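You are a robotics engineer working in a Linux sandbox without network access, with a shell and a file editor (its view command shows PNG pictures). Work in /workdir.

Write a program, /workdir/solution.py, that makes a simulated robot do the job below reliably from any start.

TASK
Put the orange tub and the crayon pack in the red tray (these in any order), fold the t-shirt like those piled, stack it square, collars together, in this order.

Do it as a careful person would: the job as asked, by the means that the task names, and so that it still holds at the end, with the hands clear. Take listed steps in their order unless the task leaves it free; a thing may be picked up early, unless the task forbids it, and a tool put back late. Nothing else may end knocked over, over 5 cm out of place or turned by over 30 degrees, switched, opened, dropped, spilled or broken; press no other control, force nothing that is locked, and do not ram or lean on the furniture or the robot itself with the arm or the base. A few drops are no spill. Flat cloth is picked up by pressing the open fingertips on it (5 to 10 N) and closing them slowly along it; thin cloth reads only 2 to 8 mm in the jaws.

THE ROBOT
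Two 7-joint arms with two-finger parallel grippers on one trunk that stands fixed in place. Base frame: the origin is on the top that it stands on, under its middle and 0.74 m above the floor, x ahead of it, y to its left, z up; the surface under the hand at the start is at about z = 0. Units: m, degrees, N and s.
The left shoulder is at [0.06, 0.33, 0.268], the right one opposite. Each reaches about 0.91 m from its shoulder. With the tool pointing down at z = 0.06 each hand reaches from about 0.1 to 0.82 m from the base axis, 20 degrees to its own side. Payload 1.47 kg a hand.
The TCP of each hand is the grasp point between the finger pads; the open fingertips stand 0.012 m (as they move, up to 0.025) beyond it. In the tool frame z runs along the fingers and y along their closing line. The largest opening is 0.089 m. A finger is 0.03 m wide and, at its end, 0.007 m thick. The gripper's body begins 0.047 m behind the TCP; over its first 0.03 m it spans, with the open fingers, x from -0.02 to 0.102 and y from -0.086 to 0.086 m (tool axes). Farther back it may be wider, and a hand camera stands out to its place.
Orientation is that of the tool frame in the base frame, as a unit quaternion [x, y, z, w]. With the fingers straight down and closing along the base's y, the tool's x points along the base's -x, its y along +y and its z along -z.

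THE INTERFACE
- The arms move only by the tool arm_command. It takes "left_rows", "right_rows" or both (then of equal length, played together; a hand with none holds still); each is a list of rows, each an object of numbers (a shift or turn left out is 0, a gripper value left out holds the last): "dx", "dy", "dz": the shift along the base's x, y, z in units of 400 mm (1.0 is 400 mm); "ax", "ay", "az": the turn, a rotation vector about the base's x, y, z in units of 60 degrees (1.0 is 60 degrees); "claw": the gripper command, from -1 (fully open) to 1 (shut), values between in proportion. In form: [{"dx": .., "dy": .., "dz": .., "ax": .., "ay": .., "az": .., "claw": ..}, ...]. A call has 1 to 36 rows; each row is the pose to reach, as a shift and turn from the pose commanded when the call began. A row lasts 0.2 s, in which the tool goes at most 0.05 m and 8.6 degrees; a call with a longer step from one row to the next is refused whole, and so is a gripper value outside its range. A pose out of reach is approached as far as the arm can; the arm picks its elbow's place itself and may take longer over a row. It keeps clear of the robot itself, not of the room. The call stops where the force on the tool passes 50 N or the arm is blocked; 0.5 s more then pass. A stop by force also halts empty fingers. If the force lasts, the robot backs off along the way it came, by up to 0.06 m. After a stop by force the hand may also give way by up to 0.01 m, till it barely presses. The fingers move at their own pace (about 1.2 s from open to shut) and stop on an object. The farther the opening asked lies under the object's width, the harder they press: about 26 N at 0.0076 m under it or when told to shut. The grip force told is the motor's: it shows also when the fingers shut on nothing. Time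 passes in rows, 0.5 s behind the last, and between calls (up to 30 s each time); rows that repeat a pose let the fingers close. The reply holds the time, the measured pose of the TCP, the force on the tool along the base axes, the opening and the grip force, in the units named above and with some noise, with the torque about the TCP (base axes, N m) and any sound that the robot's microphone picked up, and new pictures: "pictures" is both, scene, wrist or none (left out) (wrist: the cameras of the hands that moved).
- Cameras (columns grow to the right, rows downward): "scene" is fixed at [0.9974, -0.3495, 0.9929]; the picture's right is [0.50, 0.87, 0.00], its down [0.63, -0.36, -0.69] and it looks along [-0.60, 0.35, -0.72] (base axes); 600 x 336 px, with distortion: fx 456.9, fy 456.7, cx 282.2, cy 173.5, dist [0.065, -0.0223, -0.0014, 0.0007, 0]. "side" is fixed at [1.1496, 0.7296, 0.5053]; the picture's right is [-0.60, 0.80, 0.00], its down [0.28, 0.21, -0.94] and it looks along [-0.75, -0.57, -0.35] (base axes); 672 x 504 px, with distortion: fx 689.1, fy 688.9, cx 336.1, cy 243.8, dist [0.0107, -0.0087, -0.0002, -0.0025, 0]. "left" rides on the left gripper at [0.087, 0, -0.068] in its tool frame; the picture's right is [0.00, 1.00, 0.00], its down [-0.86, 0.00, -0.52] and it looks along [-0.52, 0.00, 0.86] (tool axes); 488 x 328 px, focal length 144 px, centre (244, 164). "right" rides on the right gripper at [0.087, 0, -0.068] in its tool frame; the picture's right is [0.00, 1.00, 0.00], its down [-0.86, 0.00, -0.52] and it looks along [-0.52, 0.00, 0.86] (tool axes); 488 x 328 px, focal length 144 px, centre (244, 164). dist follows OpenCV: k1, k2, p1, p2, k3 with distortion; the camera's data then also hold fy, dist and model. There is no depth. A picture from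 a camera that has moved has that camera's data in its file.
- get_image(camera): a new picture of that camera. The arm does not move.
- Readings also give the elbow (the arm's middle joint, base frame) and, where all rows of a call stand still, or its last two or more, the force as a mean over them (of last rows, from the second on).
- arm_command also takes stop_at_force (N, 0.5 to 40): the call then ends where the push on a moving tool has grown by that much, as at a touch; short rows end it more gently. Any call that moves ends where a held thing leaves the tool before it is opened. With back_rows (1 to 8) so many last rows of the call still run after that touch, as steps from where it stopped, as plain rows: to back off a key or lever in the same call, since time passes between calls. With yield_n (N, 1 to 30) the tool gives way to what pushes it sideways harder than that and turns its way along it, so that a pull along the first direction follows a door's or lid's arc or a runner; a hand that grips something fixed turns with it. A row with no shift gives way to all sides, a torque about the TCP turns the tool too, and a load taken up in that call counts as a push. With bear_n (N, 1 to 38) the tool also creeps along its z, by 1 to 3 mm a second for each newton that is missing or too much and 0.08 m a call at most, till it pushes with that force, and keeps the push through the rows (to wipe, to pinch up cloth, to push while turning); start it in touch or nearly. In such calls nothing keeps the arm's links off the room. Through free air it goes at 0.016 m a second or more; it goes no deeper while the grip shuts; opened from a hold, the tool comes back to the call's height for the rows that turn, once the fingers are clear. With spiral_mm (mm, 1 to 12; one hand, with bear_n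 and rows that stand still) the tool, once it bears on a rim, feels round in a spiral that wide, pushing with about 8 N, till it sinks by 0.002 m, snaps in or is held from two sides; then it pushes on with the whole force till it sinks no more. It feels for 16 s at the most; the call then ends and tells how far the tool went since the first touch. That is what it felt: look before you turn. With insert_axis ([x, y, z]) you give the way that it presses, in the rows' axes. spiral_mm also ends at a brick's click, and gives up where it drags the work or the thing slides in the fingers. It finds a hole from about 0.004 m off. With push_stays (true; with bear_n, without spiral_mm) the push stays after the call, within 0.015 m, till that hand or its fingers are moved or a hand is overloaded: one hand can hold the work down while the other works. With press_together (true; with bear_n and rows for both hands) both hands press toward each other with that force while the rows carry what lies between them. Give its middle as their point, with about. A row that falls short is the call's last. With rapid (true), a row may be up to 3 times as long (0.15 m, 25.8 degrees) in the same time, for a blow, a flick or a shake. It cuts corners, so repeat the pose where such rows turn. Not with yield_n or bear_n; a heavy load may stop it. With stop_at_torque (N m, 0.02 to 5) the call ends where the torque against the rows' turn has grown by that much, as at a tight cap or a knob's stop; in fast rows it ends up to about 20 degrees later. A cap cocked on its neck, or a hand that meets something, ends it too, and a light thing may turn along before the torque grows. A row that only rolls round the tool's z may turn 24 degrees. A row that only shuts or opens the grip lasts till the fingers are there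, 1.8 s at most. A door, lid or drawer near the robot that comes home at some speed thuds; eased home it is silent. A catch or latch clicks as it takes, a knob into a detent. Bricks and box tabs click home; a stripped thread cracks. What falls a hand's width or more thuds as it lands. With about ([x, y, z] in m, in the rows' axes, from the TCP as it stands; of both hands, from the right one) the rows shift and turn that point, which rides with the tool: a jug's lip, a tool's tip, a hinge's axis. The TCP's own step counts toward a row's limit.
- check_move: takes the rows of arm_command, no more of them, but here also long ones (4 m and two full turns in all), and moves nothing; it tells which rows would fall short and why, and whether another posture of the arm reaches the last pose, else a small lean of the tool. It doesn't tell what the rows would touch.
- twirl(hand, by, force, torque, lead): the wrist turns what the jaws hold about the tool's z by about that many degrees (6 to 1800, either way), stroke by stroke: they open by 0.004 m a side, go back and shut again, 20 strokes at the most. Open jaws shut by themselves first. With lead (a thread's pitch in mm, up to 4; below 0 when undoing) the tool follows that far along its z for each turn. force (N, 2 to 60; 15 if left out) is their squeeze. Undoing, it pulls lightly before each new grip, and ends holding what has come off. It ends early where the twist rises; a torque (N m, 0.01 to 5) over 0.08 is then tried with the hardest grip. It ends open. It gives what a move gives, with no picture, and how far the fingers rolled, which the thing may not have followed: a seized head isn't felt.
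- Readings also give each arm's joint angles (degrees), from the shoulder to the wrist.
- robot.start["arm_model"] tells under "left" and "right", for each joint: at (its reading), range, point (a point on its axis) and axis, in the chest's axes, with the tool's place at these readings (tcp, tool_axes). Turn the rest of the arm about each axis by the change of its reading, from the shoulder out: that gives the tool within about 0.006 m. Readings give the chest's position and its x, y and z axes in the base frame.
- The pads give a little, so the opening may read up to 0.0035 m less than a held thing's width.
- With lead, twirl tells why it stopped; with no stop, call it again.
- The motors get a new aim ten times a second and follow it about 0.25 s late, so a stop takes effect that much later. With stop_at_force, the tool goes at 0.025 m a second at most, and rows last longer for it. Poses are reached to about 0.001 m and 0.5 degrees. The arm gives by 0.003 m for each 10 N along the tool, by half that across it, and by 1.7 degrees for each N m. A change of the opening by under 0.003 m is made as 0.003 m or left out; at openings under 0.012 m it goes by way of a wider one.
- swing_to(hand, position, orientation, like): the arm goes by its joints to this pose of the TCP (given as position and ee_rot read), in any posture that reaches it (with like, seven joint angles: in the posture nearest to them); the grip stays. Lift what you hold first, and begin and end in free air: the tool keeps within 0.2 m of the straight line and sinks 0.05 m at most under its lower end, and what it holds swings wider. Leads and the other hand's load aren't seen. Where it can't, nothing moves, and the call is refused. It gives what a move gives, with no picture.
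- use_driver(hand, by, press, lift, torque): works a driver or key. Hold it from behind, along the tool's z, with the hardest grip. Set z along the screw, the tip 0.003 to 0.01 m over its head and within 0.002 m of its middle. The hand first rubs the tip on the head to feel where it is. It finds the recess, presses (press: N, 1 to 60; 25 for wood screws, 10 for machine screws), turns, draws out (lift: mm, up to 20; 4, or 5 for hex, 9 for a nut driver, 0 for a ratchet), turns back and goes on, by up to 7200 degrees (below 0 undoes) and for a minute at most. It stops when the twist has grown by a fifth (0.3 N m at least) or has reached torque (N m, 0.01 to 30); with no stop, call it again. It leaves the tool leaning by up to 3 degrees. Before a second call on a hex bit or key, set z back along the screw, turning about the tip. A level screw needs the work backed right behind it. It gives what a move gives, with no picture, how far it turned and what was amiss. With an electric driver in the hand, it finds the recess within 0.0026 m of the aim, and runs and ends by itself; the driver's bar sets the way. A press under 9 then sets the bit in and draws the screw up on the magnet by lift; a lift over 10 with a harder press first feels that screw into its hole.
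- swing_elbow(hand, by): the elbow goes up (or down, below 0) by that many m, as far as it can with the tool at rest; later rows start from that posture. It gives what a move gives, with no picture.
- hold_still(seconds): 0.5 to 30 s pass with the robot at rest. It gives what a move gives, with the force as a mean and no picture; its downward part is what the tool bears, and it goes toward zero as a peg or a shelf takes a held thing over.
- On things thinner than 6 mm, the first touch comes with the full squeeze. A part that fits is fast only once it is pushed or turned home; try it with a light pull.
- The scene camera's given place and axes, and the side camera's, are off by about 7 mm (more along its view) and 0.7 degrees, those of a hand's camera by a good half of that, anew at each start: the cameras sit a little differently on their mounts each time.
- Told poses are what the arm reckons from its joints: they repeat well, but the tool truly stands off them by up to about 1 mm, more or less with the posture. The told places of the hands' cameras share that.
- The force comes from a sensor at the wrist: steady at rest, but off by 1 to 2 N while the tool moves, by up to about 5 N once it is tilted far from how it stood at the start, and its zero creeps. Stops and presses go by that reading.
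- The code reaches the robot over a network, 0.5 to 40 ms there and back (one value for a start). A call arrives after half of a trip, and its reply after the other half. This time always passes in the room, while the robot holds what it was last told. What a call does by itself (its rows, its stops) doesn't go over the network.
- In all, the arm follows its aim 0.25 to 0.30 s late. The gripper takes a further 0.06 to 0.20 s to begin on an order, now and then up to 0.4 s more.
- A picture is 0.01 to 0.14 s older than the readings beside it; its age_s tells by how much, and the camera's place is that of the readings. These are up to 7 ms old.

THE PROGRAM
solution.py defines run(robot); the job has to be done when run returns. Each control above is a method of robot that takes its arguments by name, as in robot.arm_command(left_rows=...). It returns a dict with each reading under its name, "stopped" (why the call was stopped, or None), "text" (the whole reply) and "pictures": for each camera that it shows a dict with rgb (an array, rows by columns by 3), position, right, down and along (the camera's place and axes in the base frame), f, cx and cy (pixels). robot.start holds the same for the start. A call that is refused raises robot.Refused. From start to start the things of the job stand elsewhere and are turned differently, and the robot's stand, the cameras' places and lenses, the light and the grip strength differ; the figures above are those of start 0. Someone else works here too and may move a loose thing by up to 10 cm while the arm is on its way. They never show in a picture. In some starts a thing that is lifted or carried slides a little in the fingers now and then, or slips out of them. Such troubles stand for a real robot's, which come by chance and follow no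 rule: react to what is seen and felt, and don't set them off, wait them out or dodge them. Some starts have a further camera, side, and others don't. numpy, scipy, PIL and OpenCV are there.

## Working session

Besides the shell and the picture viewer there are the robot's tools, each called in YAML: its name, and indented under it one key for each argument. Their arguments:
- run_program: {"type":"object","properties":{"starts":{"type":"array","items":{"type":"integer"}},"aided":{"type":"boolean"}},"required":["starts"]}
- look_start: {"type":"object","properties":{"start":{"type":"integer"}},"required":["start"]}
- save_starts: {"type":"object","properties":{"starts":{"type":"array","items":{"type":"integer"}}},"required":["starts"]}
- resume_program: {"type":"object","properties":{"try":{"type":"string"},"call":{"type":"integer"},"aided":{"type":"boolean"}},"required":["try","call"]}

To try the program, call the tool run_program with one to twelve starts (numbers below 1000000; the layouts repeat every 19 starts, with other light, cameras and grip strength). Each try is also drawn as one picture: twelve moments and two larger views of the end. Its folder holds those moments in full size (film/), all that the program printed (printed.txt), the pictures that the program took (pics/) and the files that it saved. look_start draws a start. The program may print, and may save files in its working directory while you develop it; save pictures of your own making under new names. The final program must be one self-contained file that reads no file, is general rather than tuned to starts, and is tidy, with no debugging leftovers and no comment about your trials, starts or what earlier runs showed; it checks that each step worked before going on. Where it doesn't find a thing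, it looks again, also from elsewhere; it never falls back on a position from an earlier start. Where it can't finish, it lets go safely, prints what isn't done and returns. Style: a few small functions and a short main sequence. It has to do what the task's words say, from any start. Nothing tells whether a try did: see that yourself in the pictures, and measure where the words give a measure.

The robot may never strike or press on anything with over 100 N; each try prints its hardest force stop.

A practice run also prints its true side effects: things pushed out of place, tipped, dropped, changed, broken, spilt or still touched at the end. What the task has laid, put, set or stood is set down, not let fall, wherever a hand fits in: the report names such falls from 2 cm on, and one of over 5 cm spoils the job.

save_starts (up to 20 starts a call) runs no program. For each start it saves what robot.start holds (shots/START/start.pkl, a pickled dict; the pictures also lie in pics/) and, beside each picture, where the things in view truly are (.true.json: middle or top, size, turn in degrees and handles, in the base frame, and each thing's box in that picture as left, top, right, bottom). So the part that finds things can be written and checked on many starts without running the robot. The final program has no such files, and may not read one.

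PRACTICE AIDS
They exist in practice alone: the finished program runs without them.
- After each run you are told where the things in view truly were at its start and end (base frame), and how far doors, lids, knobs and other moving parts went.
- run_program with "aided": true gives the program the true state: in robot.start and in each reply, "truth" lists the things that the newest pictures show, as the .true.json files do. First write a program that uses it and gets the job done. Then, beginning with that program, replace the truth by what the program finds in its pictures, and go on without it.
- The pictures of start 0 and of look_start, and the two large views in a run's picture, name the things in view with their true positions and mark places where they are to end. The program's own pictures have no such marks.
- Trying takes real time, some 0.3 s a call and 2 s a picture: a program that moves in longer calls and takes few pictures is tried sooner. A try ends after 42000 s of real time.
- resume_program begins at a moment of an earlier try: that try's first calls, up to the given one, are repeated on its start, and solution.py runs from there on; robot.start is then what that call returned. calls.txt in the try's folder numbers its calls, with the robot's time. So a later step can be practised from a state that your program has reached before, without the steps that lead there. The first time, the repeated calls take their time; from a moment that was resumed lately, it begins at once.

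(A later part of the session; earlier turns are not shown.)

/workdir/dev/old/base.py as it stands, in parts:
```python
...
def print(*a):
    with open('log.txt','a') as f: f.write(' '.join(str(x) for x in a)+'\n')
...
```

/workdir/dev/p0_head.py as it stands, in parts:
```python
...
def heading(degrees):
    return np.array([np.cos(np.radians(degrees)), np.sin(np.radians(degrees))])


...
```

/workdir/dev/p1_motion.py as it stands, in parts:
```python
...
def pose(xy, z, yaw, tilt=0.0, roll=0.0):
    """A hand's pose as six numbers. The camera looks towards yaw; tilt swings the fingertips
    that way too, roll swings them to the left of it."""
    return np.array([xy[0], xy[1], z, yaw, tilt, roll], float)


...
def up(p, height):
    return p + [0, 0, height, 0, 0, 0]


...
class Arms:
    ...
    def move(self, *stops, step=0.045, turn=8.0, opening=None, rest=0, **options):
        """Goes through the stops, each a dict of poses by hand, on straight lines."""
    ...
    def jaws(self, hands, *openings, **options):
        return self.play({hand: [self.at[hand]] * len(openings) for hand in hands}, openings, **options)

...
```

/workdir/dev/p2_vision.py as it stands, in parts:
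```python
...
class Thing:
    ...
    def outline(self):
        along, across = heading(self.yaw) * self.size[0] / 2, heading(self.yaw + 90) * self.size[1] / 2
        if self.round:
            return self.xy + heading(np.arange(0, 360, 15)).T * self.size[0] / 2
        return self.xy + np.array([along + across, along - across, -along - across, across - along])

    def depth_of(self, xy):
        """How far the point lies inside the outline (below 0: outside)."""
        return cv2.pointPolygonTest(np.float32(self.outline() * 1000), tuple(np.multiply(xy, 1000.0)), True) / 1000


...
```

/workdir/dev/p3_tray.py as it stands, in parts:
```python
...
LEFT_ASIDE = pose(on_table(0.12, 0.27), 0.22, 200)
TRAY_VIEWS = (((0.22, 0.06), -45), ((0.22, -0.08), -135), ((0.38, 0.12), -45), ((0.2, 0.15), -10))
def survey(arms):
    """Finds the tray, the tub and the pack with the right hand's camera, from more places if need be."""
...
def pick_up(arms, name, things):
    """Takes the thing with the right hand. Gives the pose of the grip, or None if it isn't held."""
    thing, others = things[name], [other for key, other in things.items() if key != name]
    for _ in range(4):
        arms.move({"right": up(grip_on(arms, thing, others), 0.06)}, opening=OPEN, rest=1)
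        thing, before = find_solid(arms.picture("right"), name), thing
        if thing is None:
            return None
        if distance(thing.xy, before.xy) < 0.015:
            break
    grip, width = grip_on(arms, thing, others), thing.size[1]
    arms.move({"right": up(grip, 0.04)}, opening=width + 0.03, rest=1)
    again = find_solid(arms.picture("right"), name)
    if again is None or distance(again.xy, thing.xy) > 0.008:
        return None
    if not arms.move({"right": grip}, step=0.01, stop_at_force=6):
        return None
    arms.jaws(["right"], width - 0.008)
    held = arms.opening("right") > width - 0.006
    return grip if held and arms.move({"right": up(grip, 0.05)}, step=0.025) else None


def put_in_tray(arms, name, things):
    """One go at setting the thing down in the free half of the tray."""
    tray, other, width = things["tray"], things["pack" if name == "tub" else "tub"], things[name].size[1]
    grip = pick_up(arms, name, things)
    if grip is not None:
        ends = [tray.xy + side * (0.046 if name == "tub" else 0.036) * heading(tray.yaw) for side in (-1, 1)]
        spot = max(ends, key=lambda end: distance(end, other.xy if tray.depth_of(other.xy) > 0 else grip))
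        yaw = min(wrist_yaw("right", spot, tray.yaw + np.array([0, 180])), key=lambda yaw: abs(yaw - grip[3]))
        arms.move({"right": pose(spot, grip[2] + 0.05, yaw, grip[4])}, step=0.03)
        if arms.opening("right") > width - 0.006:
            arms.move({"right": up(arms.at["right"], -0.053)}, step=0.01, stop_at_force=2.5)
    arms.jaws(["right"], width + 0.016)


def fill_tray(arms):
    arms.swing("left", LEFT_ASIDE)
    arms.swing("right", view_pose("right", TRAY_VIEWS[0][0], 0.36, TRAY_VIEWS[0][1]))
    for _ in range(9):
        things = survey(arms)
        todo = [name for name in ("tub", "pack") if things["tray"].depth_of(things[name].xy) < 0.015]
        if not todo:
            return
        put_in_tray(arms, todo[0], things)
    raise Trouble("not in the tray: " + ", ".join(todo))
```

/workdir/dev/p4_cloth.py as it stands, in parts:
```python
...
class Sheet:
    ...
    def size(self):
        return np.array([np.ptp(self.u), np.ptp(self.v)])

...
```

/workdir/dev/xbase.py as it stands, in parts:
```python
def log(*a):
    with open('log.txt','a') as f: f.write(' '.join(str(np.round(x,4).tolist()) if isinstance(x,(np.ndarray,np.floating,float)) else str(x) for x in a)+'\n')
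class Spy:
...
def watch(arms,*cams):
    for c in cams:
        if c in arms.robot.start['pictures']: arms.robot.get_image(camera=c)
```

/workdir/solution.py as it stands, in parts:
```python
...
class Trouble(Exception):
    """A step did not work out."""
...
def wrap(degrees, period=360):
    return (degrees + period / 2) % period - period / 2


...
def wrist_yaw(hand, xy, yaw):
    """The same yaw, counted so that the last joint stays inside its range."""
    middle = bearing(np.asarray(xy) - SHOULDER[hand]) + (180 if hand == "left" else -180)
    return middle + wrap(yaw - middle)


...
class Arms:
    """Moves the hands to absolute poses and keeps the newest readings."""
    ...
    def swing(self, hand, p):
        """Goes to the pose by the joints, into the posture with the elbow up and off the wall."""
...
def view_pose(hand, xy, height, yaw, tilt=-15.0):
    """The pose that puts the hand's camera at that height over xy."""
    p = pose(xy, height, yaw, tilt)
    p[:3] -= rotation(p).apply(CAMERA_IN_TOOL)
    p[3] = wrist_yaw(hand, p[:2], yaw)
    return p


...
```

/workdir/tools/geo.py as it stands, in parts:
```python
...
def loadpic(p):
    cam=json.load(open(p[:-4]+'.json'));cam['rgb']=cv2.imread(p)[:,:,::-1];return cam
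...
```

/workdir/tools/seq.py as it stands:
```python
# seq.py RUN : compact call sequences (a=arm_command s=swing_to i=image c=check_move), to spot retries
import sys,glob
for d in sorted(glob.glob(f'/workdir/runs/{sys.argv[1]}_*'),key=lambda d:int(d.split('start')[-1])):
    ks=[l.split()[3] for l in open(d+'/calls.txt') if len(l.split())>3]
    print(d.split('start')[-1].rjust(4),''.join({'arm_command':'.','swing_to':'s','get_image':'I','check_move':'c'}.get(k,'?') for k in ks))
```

```bash
cd /workdir; cat runs/033_*/printed.txt; python3 tools/seq.py 033; python3 tools/fres.py 033; head -42 runs/033_start555555/calls.txt | tr '\n' ';'; python3 - <<'E'
import glob,cv2,numpy as np
L=sorted(glob.glob('runs/033_start555555/pics/*right.png'))[1:10]
ims=[cv2.putText(cv2.imread(f),f[-13:-4],(5,20),0,0.6,(0,0,255),2) for f in L]
while len(ims)%3: ims.append(ims[0]*0)
cv2.imwrite('out/c.png',np.vstack([np.hstack(ims[i:i+3]) for i in range(0,len(ims),3)]))
E
```

```text
  81 ss.Ic.Ic.I.......Ic.Ic.I.......I..s.Is.I..........s.I..s.I..s.I........s.I.s.Is.I.............s...........s.I..s.Is......s.I
  82 ss.Ic.Ic.I.......Ic.Ic.I.......I..s.Is.I..........s.I..s.I..s.I........s.I.s.Is.I............s...........s.I..s.Is......s.I
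  83 ss.Ic.Ic.I.......Ic.Ic.I.......I..s.Is.I...........s.I..s.I..s.I........s.I.s.Is.I.............s...........s.I..s.Is......s.I
  84 ss.Ic.Ic.I.......Ic.Ic.I.......I..s.Is.I..........s.I..s.I..s.I.......s.I........s.I.s.Is.I.............s...........s.I..s.Is......s.I
  85 ss.Ic.Ic.I.......Ic.Ic.I.......I..s.Is.I..........s.I..s.I..s.I........s.I.s.Is.I.............s...........s.I..s.Is......s.I
  86 ss.Ic.Ic.I.......Ic.Ic.I.......I..s.Is.I..........s.I..s.I..s.I........s.I.s.Is.I............s...........s.I..s.Is......s.I
  87 ss.Ic.Ic.I.......Ic.Ic.I.......I..s.Is.I...........s.I..s.I..s.I........s.I.s.Is.I............s...........s.I..s.Is......s.I
1003 ss.Ic.Ic.I.......Ic.Ic.I.......I..s.Is.I..........s.I..s.I..s.I........s.I.s.Is.I............s...........s.I..s.Is......s.I
20417 ss.Ic.Ic.I.......Ic.Ic.I.......I..s.Is.I...........s.I..s.I..s.I.......s.I........s.I.s.Is.I............s...........s.I..s.Is......s.I
31337 ss.Ic.Ic.I.......Ic.Ic.I.......I..s.Is.I............s.I..s.I..s.I........s.I.s.Is.I.............s...........s.I..s.Is......s.I
555555 ss.Ic.Ic.I.......Ic.Ic.I......I..s.Is.I..........s.I..s.I..s.I........s.I.s.Is.I...................s...........s.I..s.Is......s.I
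987654 ss.Ic.Ic.I.......Ic.Ic.I.......I..s.Is.I..........s.I..s.I..s.I........s.I.s.Is.I.............s............s.I..s.Is......s.I
  81 pile [180. 217.] stack u  -91   99 v -109  120 size [190. 229.] | end size [193. 232.] home off 10 mm 0 deg pics 4 3
  82 pile [180. 216.] stack u  -94   96 v -114  115 size [190. 229.] | end size [192. 232.] home off 6 mm -0 deg pics 4 3
  83 pile [180. 217.] stack u  -87  102 v -110  117 size [189. 227.] | end size [191. 227.] home off 9 mm -2 deg pics 4 3
  84 pile [180. 218.] stack u  -98   97 v -114  119 size [195. 233.] | end size [197. 235.] home off 2 mm -1 deg pics 5 3
  85 pile [180. 217.] stack u  -92   97 v -113  116 size [188. 230.] | end size [188. 230.] home off 4 mm 2 deg pics 4 3
  86 pile [181. 217.] stack u  -91   98 v -114  118 size [189. 232.] | end size [190. 236.] home off 6 mm 0 deg pics 4 3
  87 pile [181. 218.] stack u  -92  100 v -111  116 size [192. 227.] | end size [194. 231.] home off 4 mm -1 deg pics 4 3
1003 pile [180. 217.] stack u  -97   97 v -107  116 size [194. 223.] | end size [194. 226.] home off 1 mm -1 deg pics 4 3
20417 pile [180. 217.] stack u  -90  100 v -118  112 size [190. 230.] | end size [194. 234.] home off 7 mm -0 deg pics 5 3
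31337 pile [179. 216.] stack u  -92   98 v -115  113 size [190. 229.] | end size [192. 233.] home off 11 mm 3 deg pics 4 3
555555 pile [180. 218.] stack u  -92  103 v -117  114 size [195. 231.] | end size [198. 233.] home off 9 mm 1 deg pics 4 3
987654 pile [180. 218.] stack u  -97   98 v -117  114 size [195. 231.] | end size [195. 232.] home off 1 mm -0 deg pics 4 3
1 3.4 s swing_to;2 5.2 s swing_to;3 6.4 s arm_command;4 6.4 s get_image;5 6.5 s check_move;6 8.3 s arm_command;7 8.3 s get_image;8 8.4 s check_move;9 9.3 s arm_command;10 9.3 s get_image;11 11.5 s arm_command;12 13.4 s arm_command;13 14.4 s arm_command;14 16.5 s arm_command;15 19.4 s arm_command;16 20.6 s arm_command;17 22.9 s arm_command;18 22.9 s get_image;19 23.0 s check_move;20 24.8 s arm_command;21 24.8 s get_image;22 24.9 s check_move;23 25.8 s arm_command;24 25.8 s get_image;25 28.0 s arm_command;26 29.6 s arm_command;27 30.7 s arm_command;28 32.5 s arm_command;29 33.8 s arm_command;30 35.8 s arm_command;31 35.8 s get_image;32 36.6 s arm_command;33 38.8 s arm_command;34 42.2 s swing_to;35 43.1 s arm_command;36 43.1 s get_image;37 46.1 s swing_to;38 49.6 s arm_command;39 49.6 s get_image;40 51.1 s arm_command;41 52.1 s arm_command;42 52.9 s arm_command;
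```

View /workdir/out/c.png

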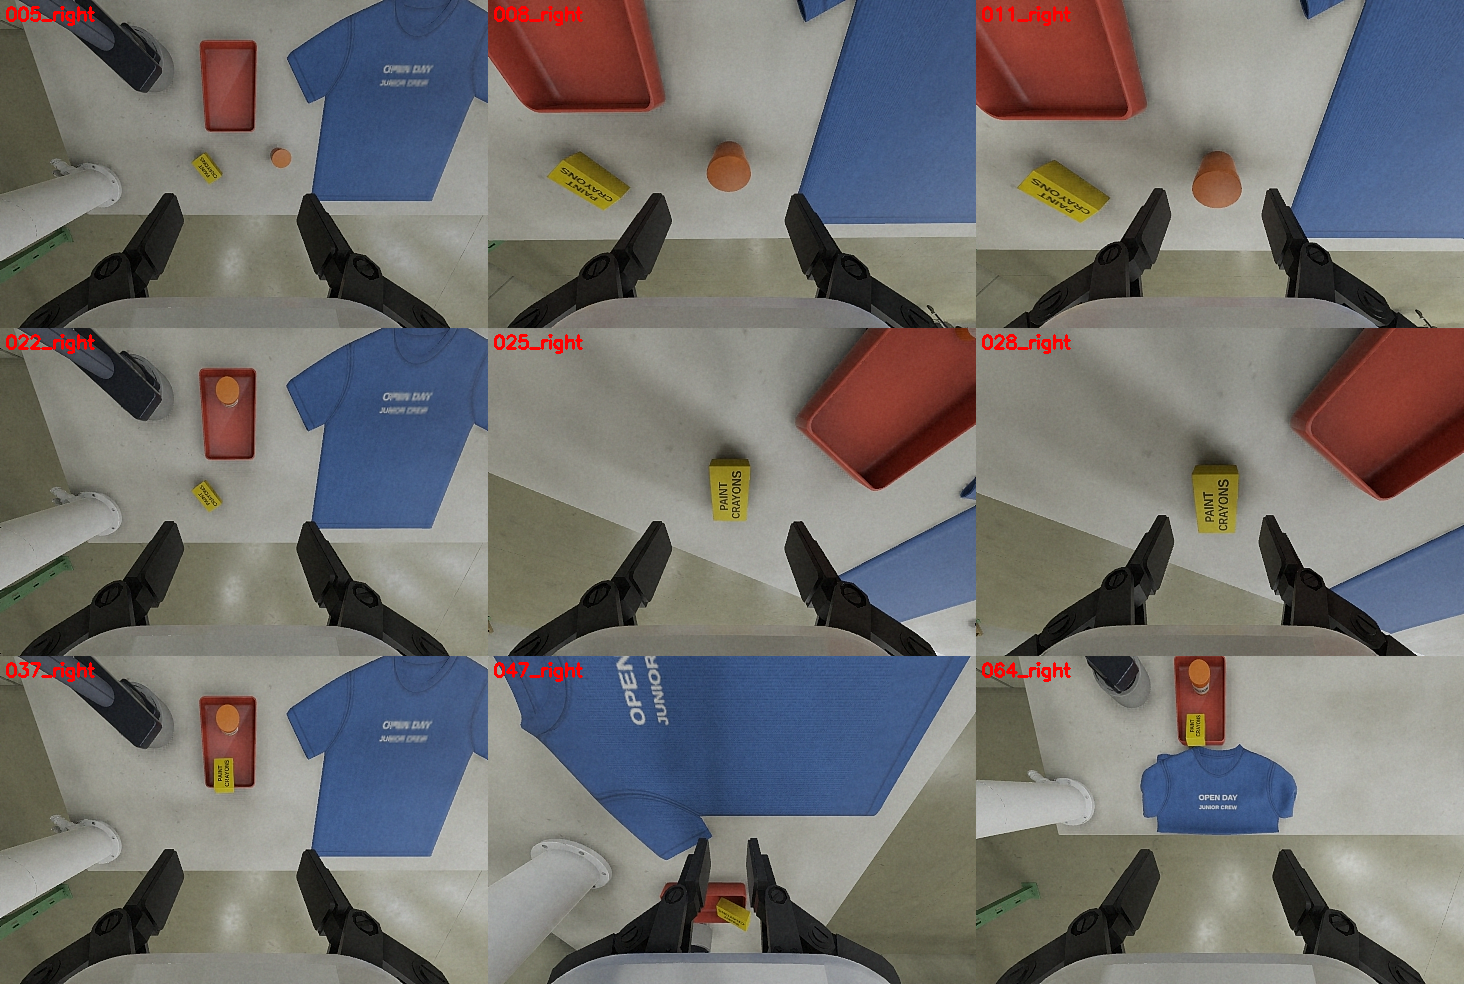

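View /workdir/out/a.png

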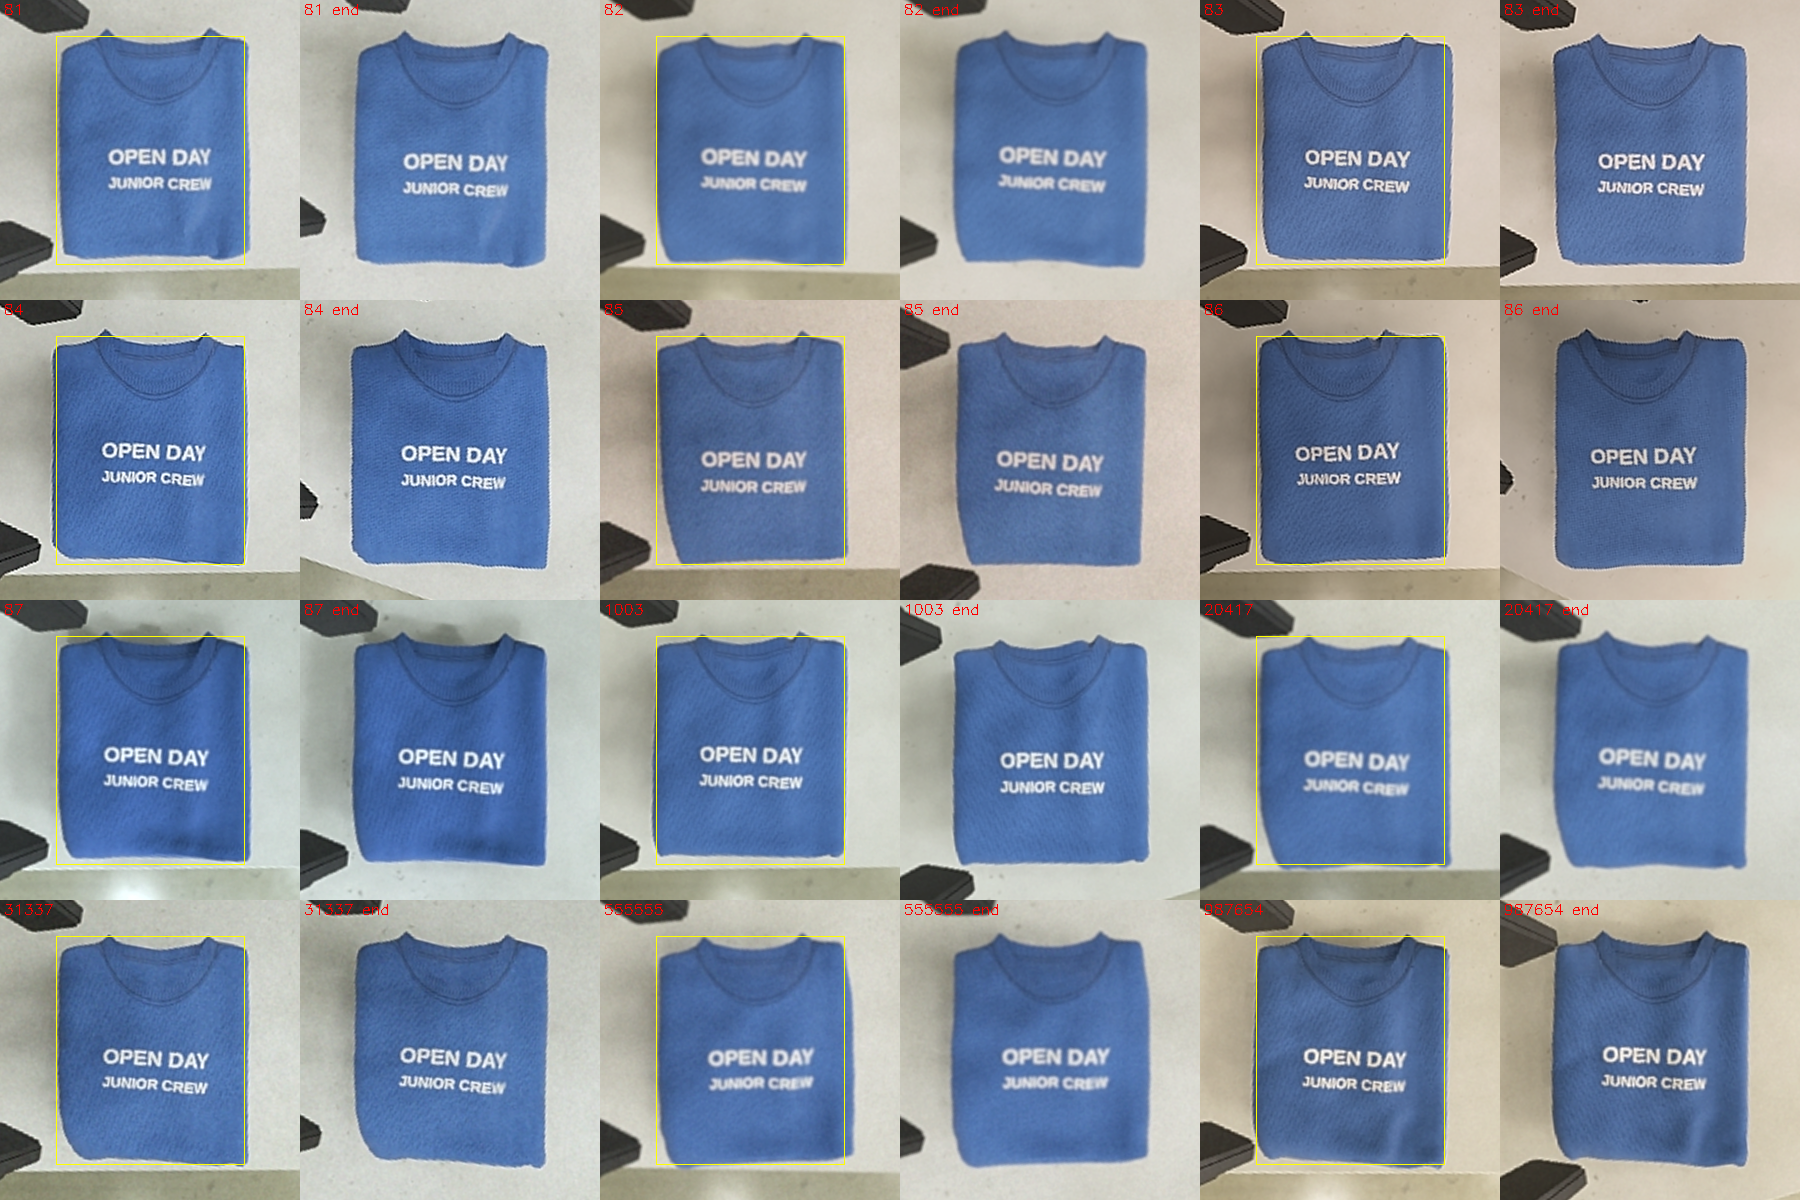

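```bash
cd /workdir && cp dev/p3_tray.py dev/old/p3_032.py && python3 - <<'E'
s=open('dev/p3_tray.py').read()
s=s.replace('''    if not arms.move({"right": grip}, step=0.01, stop_at_force=6):
        return None
    arms.jaws(["right"], width - 0.008)
''','''    if not arms.move({"right": grip}, step=0.01, stop_at_force=6):  # a finger may have met the tray's rim
        grip = up(arms.at["right"], 0.003)
        arms.move({"right": grip})
    arms.jaws(["right"], width - 0.008)
''')
s=s.replace('''(0.046 if name == "tub" else 0.036)''','''(0.048 if name == "tub" else 0.031)''')
s=s.replace('''            arms.move({"right": up(arms.at["right"], -0.053)}, step=0.01, stop_at_force=2.5)
''','''            arms.move({"right": pose(spot, 0.025, yaw, grip[4])}, step=0.01, stop_at_force=2.5)
''')
s=s.replace('''def fill_tray(arms):''','''def lies_in_tray(name, things):
    """Whether the thing is clear of the tray's rim: the tub at one end, the pack beside it."""
    tray, tub, pack = things["tray"], things["tub"], things["pack"]
    leaves_room = abs((tub.xy - tray.xy) @ heading(tray.yaw)) > 0.033 if name == "tub" else pack.depth_of(tub.xy) < -0.015
    return leaves_room and min(map(tray.depth_of, things[name].outline())) > 0.005


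def fill_tray(arms):''')
s=s.replace('''if things["tray"].depth_of(things[name].xy) < 0.015]''','''if not lies_in_tray(name, things)]''')
s=s.replace('''    leaves_room = abs((tub.xy - tray.xy) @ heading(tray.yaw)) > 0.033 if name == "tub" else pack.depth_of(tub.xy) < -0.015
    return leaves_room and min''','''    placed = {"tub": abs((tub.xy - tray.xy) @ heading(tray.yaw)) > 0.033, "pack": pack.depth_of(tub.xy) < -0.015}
    return placed[name] and min''')
open('dev/p3_tray.py','w').write(s)
E
cat > tools/intray.py <<'E'
import sys,glob; sys.path.insert(0,'/workdir/tools'); from geo import *
G={}; exec(''.join(open(f).read() for f in sorted(glob.glob('/workdir/dev/p[0-3]_*.py'))),G)
for run in sorted([d for r in sys.argv[1:] for d in glob.glob(f'/workdir/runs/{r}_*')]):
    P=sorted(glob.glob(run+'/pics/*_*t.png')); firstL=[f for f in P if f.endswith('left.png')][1]
    R=[f for f in P if f.endswith('right.png') and f<firstL]
    ld=lambda f:{k:np.array(v) if isinstance(v,list) else v for k,v in loadpic(f).items()}
    cam=ld(R[-1]); e=G['mount_error'](cam); e=np.zeros(3) if e is None else e
    cam['position']=cam['position']+e@np.array([cam['right'],cam['down'],cam['along']])
    T={n:G['find_solid'](cam,n) for n in G['SIZE']}; tr=T['tray']
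    print(run[-14:],*[f"{n} depth {1e3*min(map(tr.depth_of,T[n].outline())):.0f} along {1e3*(T[n].xy-tr.xy)@G['heading'](tr.yaw):.0f} h{T[n].size[2]} mis {1e3*T[n].misfit:.1f} |" for n in ('tub','pack')])
E
python3 tools/intray.py 032 033
```

```text
ns/032_start69 tub depth 9 along 54 h0.042 mis 2.5 | pack depth 12 along -37 h0.022 mis 1.0 |
ns/032_start70 tub depth 13 along 50 h0.042 mis 1.7 | pack depth 15 along -35 h0.022 mis 1.1 |
ns/032_start71 tub depth 12 along 51 h0.042 mis 2.0 | pack depth 15 along -35 h0.022 mis 1.2 |
ns/032_start72 tub depth 15 along 48 h0.042 mis 1.8 | pack depth 12 along -37 h0.022 mis 1.0 |
ns/032_start73 tub depth 14 along 49 h0.042 mis 2.1 | pack depth 14 along -35 h0.022 mis 0.9 |
ns/032_start74 tub depth 15 along 48 h0.042 mis 2.1 | pack depth 15 along -34 h0.022 mis 0.9 |
ns/032_start75 tub depth 14 along 49 h0.042 mis 2.5 | pack depth 14 along -36 h0.022 mis 0.7 |
ns/032_start76 tub depth 13 along -50 h0.042 mis 2.0 | pack depth 14 along 35 h0.022 mis 0.9 |
ns/032_start77 tub depth 13 along 50 h0.042 mis 2.3 | pack depth 15 along -35 h0.022 mis 0.9 |
ns/032_start78 tub depth 13 along 50 h0.042 mis 1.7 | pack depth 15 along -35 h0.022 mis 0.9 |
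ns/032_start79 tub depth 9 along 54 h0.042 mis 4.1 | pack depth 13 along -37 h0.022 mis 1.4 |
ns/032_start80 tub depth 13 along 50 h0.042 mis 2.0 | pack depth 19 along -31 h0.022 mis 1.1 |
/033_start1003 tub depth 14 along 49 h0.042 mis 2.0 | pack depth 13 along -37 h0.022 mis 0.8 |
033_start20417 tub depth 7 along -56 h0.042 mis 2.4 | pack depth 13 along 36 h0.022 mis 0.9 |
033_start31337 tub depth 14 along -49 h0.042 mis 2.0 | pack depth 14 along 35 h0.022 mis 0.8 |
33_start555555 tub depth 15 along 48 h0.042 mis 1.9 | pack depth -10 along -59 h0.022 mis 1.5 |
ns/033_start81 tub depth 14 along 49 h0.042 mis 2.3 | pack depth 14 along -36 h0.022 mis 1.0 |
ns/033_start82 tub depth 15 along 48 h0.042 mis 2.2 | pack depth 13 along -37 h0.022 mis 0.7 |
ns/033_start83 tub depth 9 along -54 h0.042 mis 3.0 | pack depth 14 along 35 h0.022 mis 0.7 |
ns/033_start84 tub depth 14 along 49 h0.042 mis 2.2 | pack depth 13 along -37 h0.022 mis 0.9 |
ns/033_start85 tub depth 13 along 50 h0.042 mis 2.3 | pack depth 15 along -35 h0.022 mis 0.9 |
ns/033_start86 tub depth 10 along 53 h0.042 mis 2.9 | pack depth 14 along -36 h0.022 mis 0.8 |
ns/033_start87 tub depth 13 along 50 h0.042 mis 2.8 | pack depth 11 along -38 h0.022 mis 2.1 |
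33_start987654 tub depth 16 along 47 h0.042 mis 3.0 | pack depth 13 along -37 h0.022 mis 2.2 |
```

```bash
cd /workdir && sed -i 's/(0.048 if name == "tub" else 0.031)/(0.044 if name == "tub" else 0.032)/' dev/p3_tray.py && cat > dev/x7.py <<'E'
NAMES={'tub':'orange tub','pack':'crayon pack','tray':'red tray'}
def tstate(arms):
    T=arms.robot.truth; tr=T['red tray']; c=np.array(tr['centre'][:2]); a=tr['yaw']
    f=lambda t:'(%d,%d,z%d,y%d,t%d)'%(1e3*(t['centre'][:2]-c)@heading(a),1e3*(t['centre'][:2]-c)@heading(a+90),1e3*t['centre'][2],wrap(t['yaw']-a,180),t['tilt'])
    return 'tub'+f(T['orange tub'])+' pack'+f(T['crayon pack'])+' tray(%d,%d,y%d,t%d)'%(1e3*(c[0]-.156),1e3*(c[1]-.085),a-135,tr['tilt'])
def recover(arms):
    for n in range(9):
        things = survey(arms)
        todo = [name for name in ("tub", "pack") if not lies_in_tray(name, things)]
        log('   STATE',n,tstate(arms),todo,'h',things['tub'].size[2],things['pack'].size[2])
        if not todo: return things
        put_in_tray(arms, todo[0], things)
    raise Trouble('gave up')
def run(robot):
    rng=np.random.default_rng(int(np.asarray(robot.start['pictures']['scene']['rgb']).sum())%100000)
    arms=Arms(Spy(robot))
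    arms.swing("left", LEFT_ASIDE); arms.swing("right", view_pose("right", TRAY_VIEWS[0][0], 0.36, TRAY_VIEWS[0][1]))
    try:
        things=survey(arms)
        for k in range(7):
            name='tub' if k==0 or k==4 else 'pack'
            grip=pick_up(arms,name,things)
            if grip is not None:
                tray=things['tray']; ax=135+wrap(tray.yaw-135,180)
                edge=rng.integers(3)
                a,b=[(-0.085+rng.uniform(-0.02,0.035),rng.uniform(-0.05,0.04)),(rng.uniform(-0.08,-0.01),-0.055+rng.uniform(-0.02,0.03)),(rng.uniform(-0.06,0.01),rng.uniform(-0.03,0.03))][edge]
                spot=tray.xy+a*heading(ax)+b*heading(ax+90)
                yaw=min(wrist_yaw("right", spot, ax+rng.uniform(-40,40)+np.array([0,180])), key=lambda yaw: abs(yaw - grip[3]))
                arms.move({'right':pose(spot,grip[2]+0.05,yaw,grip[4])},step=0.03)
                log('DROP',k,name,round(a*1e3),round(b*1e3))
            arms.jaws(['right'],0.075)
            things=recover(arms)
    except (Trouble,robot.Refused) as e: log('FAILED',e); watch(arms,'right','scene')
E
cat dev/p[0-6]_*.py dev/xbase.py dev/x7.py > solution.py; python3 -m py_compile solution.py
```

```text
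(no output)
```

run_program:
  starts: [0,1,3,4,6,9,14,17]
  aided: true

```text
start 0: the program ran to its end; ended at 114 s after 113 calls; force stops 0; side effects: crayon pack was let fall 3 cm into its place; picture: runs/034_start0/film.png
truly, at the start (base frame, m): orange tub middle [0.47, 0.014, 0.021], turned 41.0 degrees; odds tray top [0.156, 0.085, 0.004], turned 135.0 degrees; crayon pack middle [0.232, -0.11, 0.011], turned -89.0 degrees; blue t-shirt middle [0.452, 0.326, 0.002], its own corners (two of the hem, then the upper outer ends) [[0.498, 0.045, 0.002], [0.733, 0.28, 0.002], [0.549, 0.586, 0.003], [0.192, 0.229, 0.003]], the middle of its top edge [0.308, 0.47, 0.002], 100% lying open; red tray middle [0.156, 0.085, 0.015], turned 135.0 degrees
truly, at the end (base frame, m): orange tub middle [0.126, 0.113, 0.025], turned 16.0 degrees; odds tray top [0.156, 0.088, 0.004], turned 135.0 degrees; crayon pack middle [0.189, 0.038, 0.03], turned -51.0 degrees; blue t-shirt middle [0.452, 0.326, 0.002], its own corners (two of the hem, then the upper outer ends) [[0.498, 0.045, 0.002], [0.733, 0.28, 0.002], [0.549, 0.586, 0.003], [0.192, 0.229, 0.003]], the middle of its top edge [0.308, 0.47, 0.002], 100% lying open; red tray middle [0.156, 0.088, 0.015], turned 135.0 degrees; folded blue t-shirt middle [0.728, 0.637, 0.031], turned 49.0 degrees; folded blue t-shirt middle [0.722, 0.65, 0.01], turned 46.0 degrees

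start 1: the program ran to its end; ended at 169 s after 137 calls; force stops 0; side effects: odds tray was pushed out of place; crayon pack was let fall 5 cm into its place; picture: runs/034_start1/film.png
truly, at the start (base frame, m): orange tub middle [0.369, 0.062, 0.021], turned -66.0 degrees; odds tray top [0.156, 0.085, 0.004], turned 135.0 degrees; crayon pack middle [0.093, -0.078, 0.011], turned -64.0 degrees; blue t-shirt middle [0.452, 0.326, 0.002], its own corners (two of the hem, then the upper outer ends) [[0.498, 0.045, 0.002], [0.733, 0.28, 0.002], [0.549, 0.586, 0.003], [0.192, 0.229, 0.003]], the middle of its top edge [0.308, 0.47, 0.002], 100% lying open; folded blue t-shirt middle [0.787, 0.526, 0.031], turned 15.0 degrees; folded blue t-shirt middle [0.79, 0.534, 0.01], turned 12.0 degrees
truly, at the end (base frame, m): orange tub middle [0.113, 0.059, 0.025], turned 61.0 degrees; odds tray top [0.141, 0.029, 0.004], turned 134.0 degrees; crayon pack middle [0.175, 0.012, 0.015], turned -22.0 degrees; blue t-shirt middle [0.452, 0.326, 0.002], its own corners (two of the hem, then the upper outer ends) [[0.498, 0.045, 0.002], [0.733, 0.28, 0.002], [0.549, 0.586, 0.003], [0.192, 0.229, 0.003]], the middle of its top edge [0.308, 0.47, 0.002], 100% lying open; red tray middle [0.141, 0.029, 0.015], turned 134.0 degrees; folded blue t-shirt middle [0.787, 0.526, 0.031], turned 15.0 degrees; folded blue t-shirt middle [0.79, 0.534, 0.01], turned 12.0 degrees

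start 3: the program ran to its end; ended at 131 s after 116 calls; force stops 0; side effects: crayon pack was let fall 3 cm into its place; picture: runs/034_start3/film.png
truly, at the start (base frame, m): orange tub middle [0.316, 0.031, 0.021], turned -147.0 degrees; odds tray top [0.156, 0.085, 0.004], turned 135.0 degrees; crayon pack middle [0.261, -0.139, 0.011], turned 136.0 degrees; blue t-shirt middle [0.419, 0.307, 0.002], its own corners (two of the hem, then the upper outer ends) [[0.454, 0.023, 0.002], [0.699, 0.249, 0.002], [0.527, 0.562, 0.002], [0.156, 0.22, 0.003]], the middle of its top edge [0.282, 0.456, 0.002], 100% lying open; folded blue t-shirt middle [0.773, 0.546, 0.031], turned 24.0 degrees; red tray middle [0.156, 0.085, 0.015], turned 135.0 degrees
truly, at the end (base frame, m): orange tub middle [0.161, 0.138, 0.025], turned -86.0 degrees; odds tray top [0.19, 0.105, 0.004], turned 136.0 degrees; crayon pack middle [0.188, 0.084, 0.015], turned 111.0 degrees; blue t-shirt middle [0.419, 0.307, 0.002], its own corners (two of the hem, then the upper outer ends) [[0.454, 0.023, 0.002], [0.699, 0.249, 0.002], [0.527, 0.562, 0.002], [0.156, 0.22, 0.003]], the middle of its top edge [0.282, 0.456, 0.002], 100% lying open; red tray middle [0.19, 0.105, 0.015], turned 136.0 degrees; folded blue t-shirt middle [0.773, 0.546, 0.031], turned 24.0 degrees; folded blue t-shirt middle [0.775, 0.556, 0.01], turned 22.0 degrees

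start 4: the program ran to its end; ended at 29 s after 25 calls; force stops 0; side effects: none; picture: runs/034_start4/film.png
truly, at the start (base frame, m): orange tub middle [0.258, -0.052, 0.021], turned 13.0 degrees; odds tray top [0.156, 0.085, 0.004], turned 135.0 degrees; crayon pack middle [0.137, -0.093, 0.011], turned 145.0 degrees; blue t-shirt middle [0.42, 0.321, 0.002], its own corners (two of the hem, then the upper outer ends) [[0.474, 0.041, 0.002], [0.702, 0.283, 0.002], [0.51, 0.583, 0.003], [0.163, 0.216, 0.003]], the middle of its top edge [0.272, 0.46, 0.002], 100% lying open; red tray middle [0.156, 0.085, 0.015], turned 135.0 degrees
truly, at the end (base frame, m): orange tub middle [0.2, 0.065, 0.025], turned -55.0 degrees; odds tray top [0.155, 0.085, 0.004], turned 135.0 degrees; crayon pack middle [0.137, -0.093, 0.011], turned 145.0 degrees; blue t-shirt middle [0.42, 0.321, 0.002], its own corners (two of the hem, then the upper outer ends) [[0.474, 0.041, 0.002], [0.702, 0.283, 0.002], [0.51, 0.583, 0.003], [0.163, 0.216, 0.003]], the middle of its top edge [0.272, 0.46, 0.002], 100% lying open; red tray middle [0.155, 0.085, 0.015], turned 135.0 degrees; folded blue t-shirt middle [0.779, 0.535, 0.031], turned 60.0 degrees; folded blue t-shirt middle [0.769, 0.544, 0.01], turned 57.0 degrees

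start 6: the program ran to its end; ended at 114 s after 112 calls; force stops 0; side effects: crayon pack was let fall 5 cm into its place; picture: runs/034_start6/film.png
truly, at the start (base frame, m): orange tub middle [0.282, 0.012, 0.021], turned 17.0 degrees; odds tray top [0.156, 0.085, 0.004], turned 135.0 degrees; crayon pack middle [0.42, 0.053, 0.011], turned -31.0 degrees; blue t-shirt middle [0.452, 0.326, 0.002], its own corners (two of the hem, then the upper outer ends) [[0.498, 0.045, 0.002], [0.733, 0.28, 0.002], [0.549, 0.586, 0.003], [0.192, 0.229, 0.003]], the middle of its top edge [0.308, 0.47, 0.002], 100% lying open; folded blue t-shirt middle [0.721, 0.635, 0.031], turned 46.0 degrees; folded blue t-shirt middle [0.719, 0.648, 0.01], turned 43.0 degrees; red tray middle [0.156, 0.085, 0.015], turned 135.0 degrees
truly, at the end (base frame, m): orange tub middle [0.113, 0.095, 0.025], turned -177.0 degrees; odds tray top [0.137, 0.071, 0.004], turned 135.0 degrees; crayon pack middle [0.178, 0.051, 0.015], turned -42.0 degrees; blue t-shirt middle [0.452, 0.326, 0.002], its own corners (two of the hem, then the upper outer ends) [[0.498, 0.045, 0.002], [0.733, 0.28, 0.002], [0.549, 0.586, 0.003], [0.192, 0.229, 0.003]], the middle of its top edge [0.308, 0.47, 0.002], 100% lying open; red tray middle [0.137, 0.071, 0.015], turned 135.0 degrees; folded blue t-shirt middle [0.721, 0.635, 0.031], turned 46.0 degrees; folded blue t-shirt middle [0.719, 0.648, 0.01], turned 43.0 degrees

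start 9: the program ran to its end; ended at 125 s after 113 calls; force stops 0; side effects: crayon pack was let fall 3 cm into its place; picture: runs/034_start9/film.png
truly, at the start (base frame, m): orange tub middle [0.425, -0.014, 0.021], turned 84.0 degrees; odds tray top [0.156, 0.085, 0.004], turned 135.0 degrees; crayon pack middle [0.122, -0.103, 0.011], turned 119.0 degrees; blue t-shirt middle [0.455, 0.283, 0.002], its own corners (two of the hem, then the upper outer ends) [[0.504, 0.002, 0.002], [0.737, 0.24, 0.002], [0.55, 0.543, 0.003], [0.197, 0.183, 0.003]], the middle of its top edge [0.31, 0.425, 0.002], 100% lying open; folded blue t-shirt middle [0.71, 0.609, 0.031], turned 25.0 degrees; folded blue t-shirt middle [0.712, 0.619, 0.01], turned 22.0 degrees; red tray middle [0.156, 0.085, 0.015], turned 135.0 degrees
truly, at the end (base frame, m): orange tub middle [0.115, 0.129, 0.025], turned -77.0 degrees; odds tray top [0.156, 0.086, 0.004], turned 135.0 degrees; crayon pack middle [0.145, 0.074, 0.015], turned 152.0 degrees; blue t-shirt middle [0.455, 0.283, 0.002], its own corners (two of the hem, then the upper outer ends) [[0.504, 0.002, 0.002], [0.737, 0.24, 0.002], [0.55, 0.543, 0.003], [0.197, 0.183, 0.003]], the middle of its top edge [0.31, 0.425, 0.002], 100% lying open; red tray middle [0.156, 0.086, 0.015], turned 135.0 degrees; folded blue t-shirt middle [0.71, 0.609, 0.031], turned 25.0 degrees; folded blue t-shirt middle [0.712, 0.619, 0.01], turned 22.0 degrees

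start 14: the program ran to its end; ended at 44 s after 39 calls; force stops 0; side effects: orange tub was let fall 2 cm into its place; picture: runs/034_start14/film.png
truly, at the start (base frame, m): orange tub middle [0.338, 0.065, 0.021], turned 19.0 degrees; odds tray top [0.156, 0.085, 0.004], turned 135.0 degrees; crayon pack middle [0.236, -0.082, 0.011], turned 170.0 degrees; blue t-shirt middle [0.452, 0.326, 0.002], its own corners (two of the hem, then the upper outer ends) [[0.498, 0.045, 0.002], [0.733, 0.28, 0.002], [0.549, 0.586, 0.003], [0.192, 0.229, 0.003]], the middle of its top edge [0.308, 0.47, 0.002], 100% lying open; red tray middle [0.156, 0.085, 0.015], turned 135.0 degrees
truly, at the end (base frame, m): orange tub middle [0.181, 0.065, 0.025], turned -34.0 degrees; odds tray top [0.156, 0.086, 0.004], turned 135.0 degrees; crayon pack middle [0.134, 0.107, 0.015], turned 135.0 degrees; blue t-shirt middle [0.452, 0.326, 0.002], its own corners (two of the hem, then the upper outer ends) [[0.498, 0.045, 0.002], [0.733, 0.28, 0.002], [0.549, 0.586, 0.003], [0.192, 0.229, 0.003]], the middle of its top edge [0.308, 0.47, 0.002], 100% lying open; red tray middle [0.156, 0.086, 0.015], turned 135.0 degrees; folded blue t-shirt middle [0.733, 0.599, 0.031], turned 49.0 degrees; folded blue t-shirt middle [0.727, 0.612, 0.01], turned 47.0 degrees

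start 17: the program ran to its end; ended at 169 s after 134 calls; force stops 0; side effects: odds tray was pushed out of place; picture: runs/034_start17/film.png
truly, at the start (base frame, m): orange tub middle [0.256, 0.156, 0.021], turned -165.0 degrees; odds tray top [0.156, 0.085, 0.004], turned 135.0 degrees; crayon pack middle [0.345, 0.087, 0.011], turned 51.0 degrees; blue t-shirt middle [0.452, 0.326, 0.002], its own corners (two of the hem, then the upper outer ends) [[0.498, 0.045, 0.002], [0.733, 0.28, 0.002], [0.549, 0.586, 0.003], [0.192, 0.229, 0.003]], the middle of its top edge [0.308, 0.47, 0.002], 100% lying open; red tray middle [0.156, 0.085, 0.015], turned 135.0 degrees
truly, at the end (base frame, m): orange tub middle [0.115, 0.097, 0.025], turned 153.0 degrees; odds tray top [0.085, 0.096, 0.004], turned 133.0 degrees; crayon pack middle [0.073, 0.108, 0.039], turned 134.0 degrees; blue t-shirt middle [0.452, 0.326, 0.002], its own corners (two of the hem, then the upper outer ends) [[0.498, 0.045, 0.002], [0.733, 0.28, 0.002], [0.549, 0.586, 0.003], [0.192, 0.229, 0.003]], the middle of its top edge [0.308, 0.47, 0.002], 100% lying open; red tray middle [0.085, 0.096, 0.015], turned 133.0 degrees; folded blue t-shirt middle [0.776, 0.532, 0.031], turned 70.0 degrees; folded blue t-shirt middle [0.77, 0.544, 0.01], turned 67.0 degrees
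```

```bash
cd /workdir; for s in 0 1 3 4 6 9 14 17; do echo == $s; grep -E "DROP|STATE|FAILED" runs/034_start$s/log.txt | sed "s/   STATE//; s/'//g; s/ h 0.042 0.022//" | cut -c1-150; done
```

```text
== 0
DROP 0 tub -73 -19
 0 tub(-17,13,z25,y59,t85) pack(-192,83,z11,y-44,t0) tray(-1,0,y0,t0) [tub, pack]
 1 tub(38,3,z25,y63,t85) pack(-193,85,z11,y-44,t0) tray(0,1,y0,t0) [pack]
 2 tub(38,3,z25,y61,t85) pack(-33,2,z15,y0,t0) tray(0,2,y0,t0) []
DROP 1 pack -73 16
 0 tub(38,3,z25,y61,t85) pack(-58,12,z30,y-6,t27) tray(0,2,y0,t0) [pack]
 1 tub(38,3,z25,y61,t85) pack(-58,12,z30,y-6,t27) tray(0,2,y0,t0) [pack]
 2 tub(38,3,z25,y61,t85) pack(-58,12,z30,y-6,t27) tray(0,2,y0,t0) [pack]
 3 tub(38,3,z25,y61,t85) pack(-58,12,z30,y-6,t27) tray(0,2,y0,t0) [pack]
 4 tub(38,3,z25,y61,t85) pack(-58,12,z30,y-6,t27) tray(0,2,y0,t0) [pack]
 5 tub(38,3,z25,y61,t85) pack(-58,12,z30,y-6,t27) tray(0,2,y0,t0) [pack]
 6 tub(38,3,z25,y61,t85) pack(-58,12,z30,y-6,t27) tray(0,2,y0,t0) [pack]
 7 tub(38,3,z25,y61,t85) pack(-58,12,z30,y-6,t27) tray(0,2,y0,t0) [pack]
 8 tub(38,3,z25,y61,t85) pack(-58,12,z30,y-6,t27) tray(0,2,y0,t0) [pack]
FAILED gave up
== 1
DROP 0 tub -52 24
 0 tub(-26,14,z25,y59,t0) pack(-70,159,z11,y-19,t0) tray(0,0,y0,t0) [tub, pack]
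 1 tub(49,12,z25,y62,t0) pack(-71,171,z11,y-19,t0) tray(8,8,y0,t0) [pack]
 2 tub(49,11,z25,y61,t0) pack(-30,1,z15,y0,t0) tray(8,9,y1,t0) []
DROP 1 pack -45 -13
 0 tub(50,12,z25,y62,t0) pack(-36,-12,z15,y25,t0) tray(7,8,y0,t0) []
 0 tub(48,12,z25,y62,t0) pack(-37,-12,z15,y24,t0) tray(1,-5,y0,t0) []
 0 tub(49,12,z25,y62,t0) pack(-36,-11,z15,y25,t0) tray(-4,-20,y-1,t0) []
DROP 4 tub -21 -72
 0 tub(-19,-106,z21,y16,t0) pack(-36,-12,z15,y25,t0) tray(-5,-29,y0,t0) [tub]
 1 tub(40,0,z25,y-73,t0) pack(-36,-12,z15,y25,t0) tray(-5,-29,y0,t0) []
 0 tub(40,0,z25,y-73,t0) pack(-36,-11,z15,y25,t0) tray(-9,-42,y-1,t0) []
 0 tub(41,0,z25,y-73,t0) pack(-35,-12,z15,y24,t0) tray(-15,-56,y-1,t0) []
== 3
DROP 0 tub -98 10
 0 tub(-187,12,z21,y-88,t180) pack(-232,84,z11,y1,t0) tray(0,0,y0,t0) [tub, pack]
 1 tub(37,0,z25,y-43,t180) pack(-232,84,z11,y1,t0) tray(0,0,y0,t0) [pack]
 2 tub(36,0,z25,y-43,t180) pack(-36,0,z15,y0,t0) tray(0,0,y0,t0) []
DROP 1 pack -16 20
 0 tub(43,-3,z25,y-42,t180) pack(-12,15,z15,y-25,t0) tray(-2,-1,y-1,t0) [pack]
 1 tub(43,-2,z25,y-43,t180) pack(-13,16,z15,y-26,t0) tray(10,5,y0,t0) [pack]
 2 tub(43,-3,z25,y-43,t180) pack(-12,15,z15,y-26,t0) tray(21,12,y1,t0) []
FAILED not found: tub
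== 4
DROP 0 tub -50 37
FAILED not found: tub
== 6
DROP 0 tub -66 -72
 0 tub(-79,-117,z21,y-16,t85) pack(-210,-164,z11,y14,t0) tray(-1,0,y0,t0) [tub, pack]
 1 tub(34,2,z25,y47,t85) pack(-210,-163,z11,y14,t0) tray(0,0,y0,t0) [pack]
 2 tub(33,1,z25,y47,t85) pack(-35,1,z15,y1,t0) tray(0,1,y0,t0) []
DROP 1 pack -41 -51
 0 tub(34,0,z25,y46,t85) pack(-42,-14,z15,y2,t0) tray(1,4,y2,t0) []
 0 tub(34,0,z25,y47,t85) pack(-42,-14,z15,y2,t0) tray(-9,-5,y1,t0) []
 0 tub(33,0,z25,y47,t85) pack(-42,-14,z15,y2,t0) tray(-9,-4,y1,t0) []
 0 tub(33,0,z25,y47,t85) pack(-42,-14,z15,y2,t0) tray(-9,-4,y1,t0) []
 0 tub(33,0,z25,y47,t85) pack(-42,-14,z15,y2,t0) tray(-9,-4,y1,t0) []
 0 tub(33,0,z25,y48,t85) pack(-43,-14,z15,y3,t0) tray(-18,-14,y0,t0) []
== 9
DROP 0 tub -30 -4
 0 tub(-4,0,z25,y-30,t0) pack(-108,156,z11,y-16,t0) tray(0,0,y0,t0) [tub, pack]
 1 tub(46,2,z25,y-30,t0) pack(-108,156,z11,y-16,t0) tray(0,0,y0,t0) [pack]
 2 tub(47,2,z25,y-30,t0) pack(-31,4,z15,y0,t0) tray(0,0,y0,t0) []
DROP 1 pack -12 14
 0 tub(59,-1,z25,y-32,t0) pack(0,16,z15,y17,t0) tray(0,0,y0,t0) [tub]
 1 tub(59,-1,z25,y-32,t0) pack(0,16,z15,y17,t0) tray(0,0,y0,t0) [tub]
 2 tub(59,-1,z25,y-32,t0) pack(0,16,z15,y17,t0) tray(0,0,y0,t0) [tub]
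 3 tub(59,-1,z25,y-32,t0) pack(0,16,z15,y17,t0) tray(0,0,y0,t0) [tub]
 4 tub(59,-1,z25,y-32,t0) pack(0,16,z15,y17,t0) tray(0,0,y0,t0) [tub]
 5 tub(59,-1,z25,y-32,t0) pack(0,16,z15,y17,t0) tray(0,0,y0,t0) [tub]
 6 tub(59,-1,z25,y-32,t0) pack(0,16,z15,y17,t0) tray(0,0,y0,t0) [tub]
 7 tub(59,-1,z25,y-32,t0) pack(0,16,z15,y17,t0) tray(0,0,y0,t0) [tub]
 8 tub(59,-1,z25,y-32,t0) pack(0,16,z15,y17,t0) tray(0,0,y0,t0) [tub]
FAILED gave up
== 14
DROP 0 tub -42 -47
 0 tub(-32,-2,z25,y12,t85) pack(-174,61,z11,y35,t0) tray(0,0,y0,t0) [pack]
FAILED not found: tub
== 17
DROP 0 tub 5 -21
 0 tub(2,-17,z25,y4,t0) pack(-132,-135,z11,y-84,t0) tray(0,0,y0,t0) [tub, pack]
 1 tub(2,-30,z25,y8,t0) pack(-176,-174,z11,y-83,t0) tray(-59,7,y-1,t0) [tub, pack]
 2 tub(-56,-6,z25,y37,t0) pack(-183,-185,z11,y-82,t0) tray(-72,9,y-2,t0) [pack]
 3 tub(-56,-6,z25,y37,t0) pack(33,2,z15,y1,t0) tray(-72,10,y-2,t0) []
DROP 1 pack -90 1
 0 tub(-54,-6,z25,y38,t0) pack(-114,3,z35,y-27,t90) tray(-72,11,y-2,t0) [pack] h 0.042 0.04
 1 tub(-53,-7,z25,y37,t0) pack(20,2,z39,y20,t90) tray(-71,12,y-2,t0) [] h 0.042 0.04
 0 tub(-53,-7,z25,y37,t0) pack(20,2,z39,y20,t90) tray(-71,12,y-2,t0) [] h 0.042 0.04
FAILED not found: tub, pack
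```

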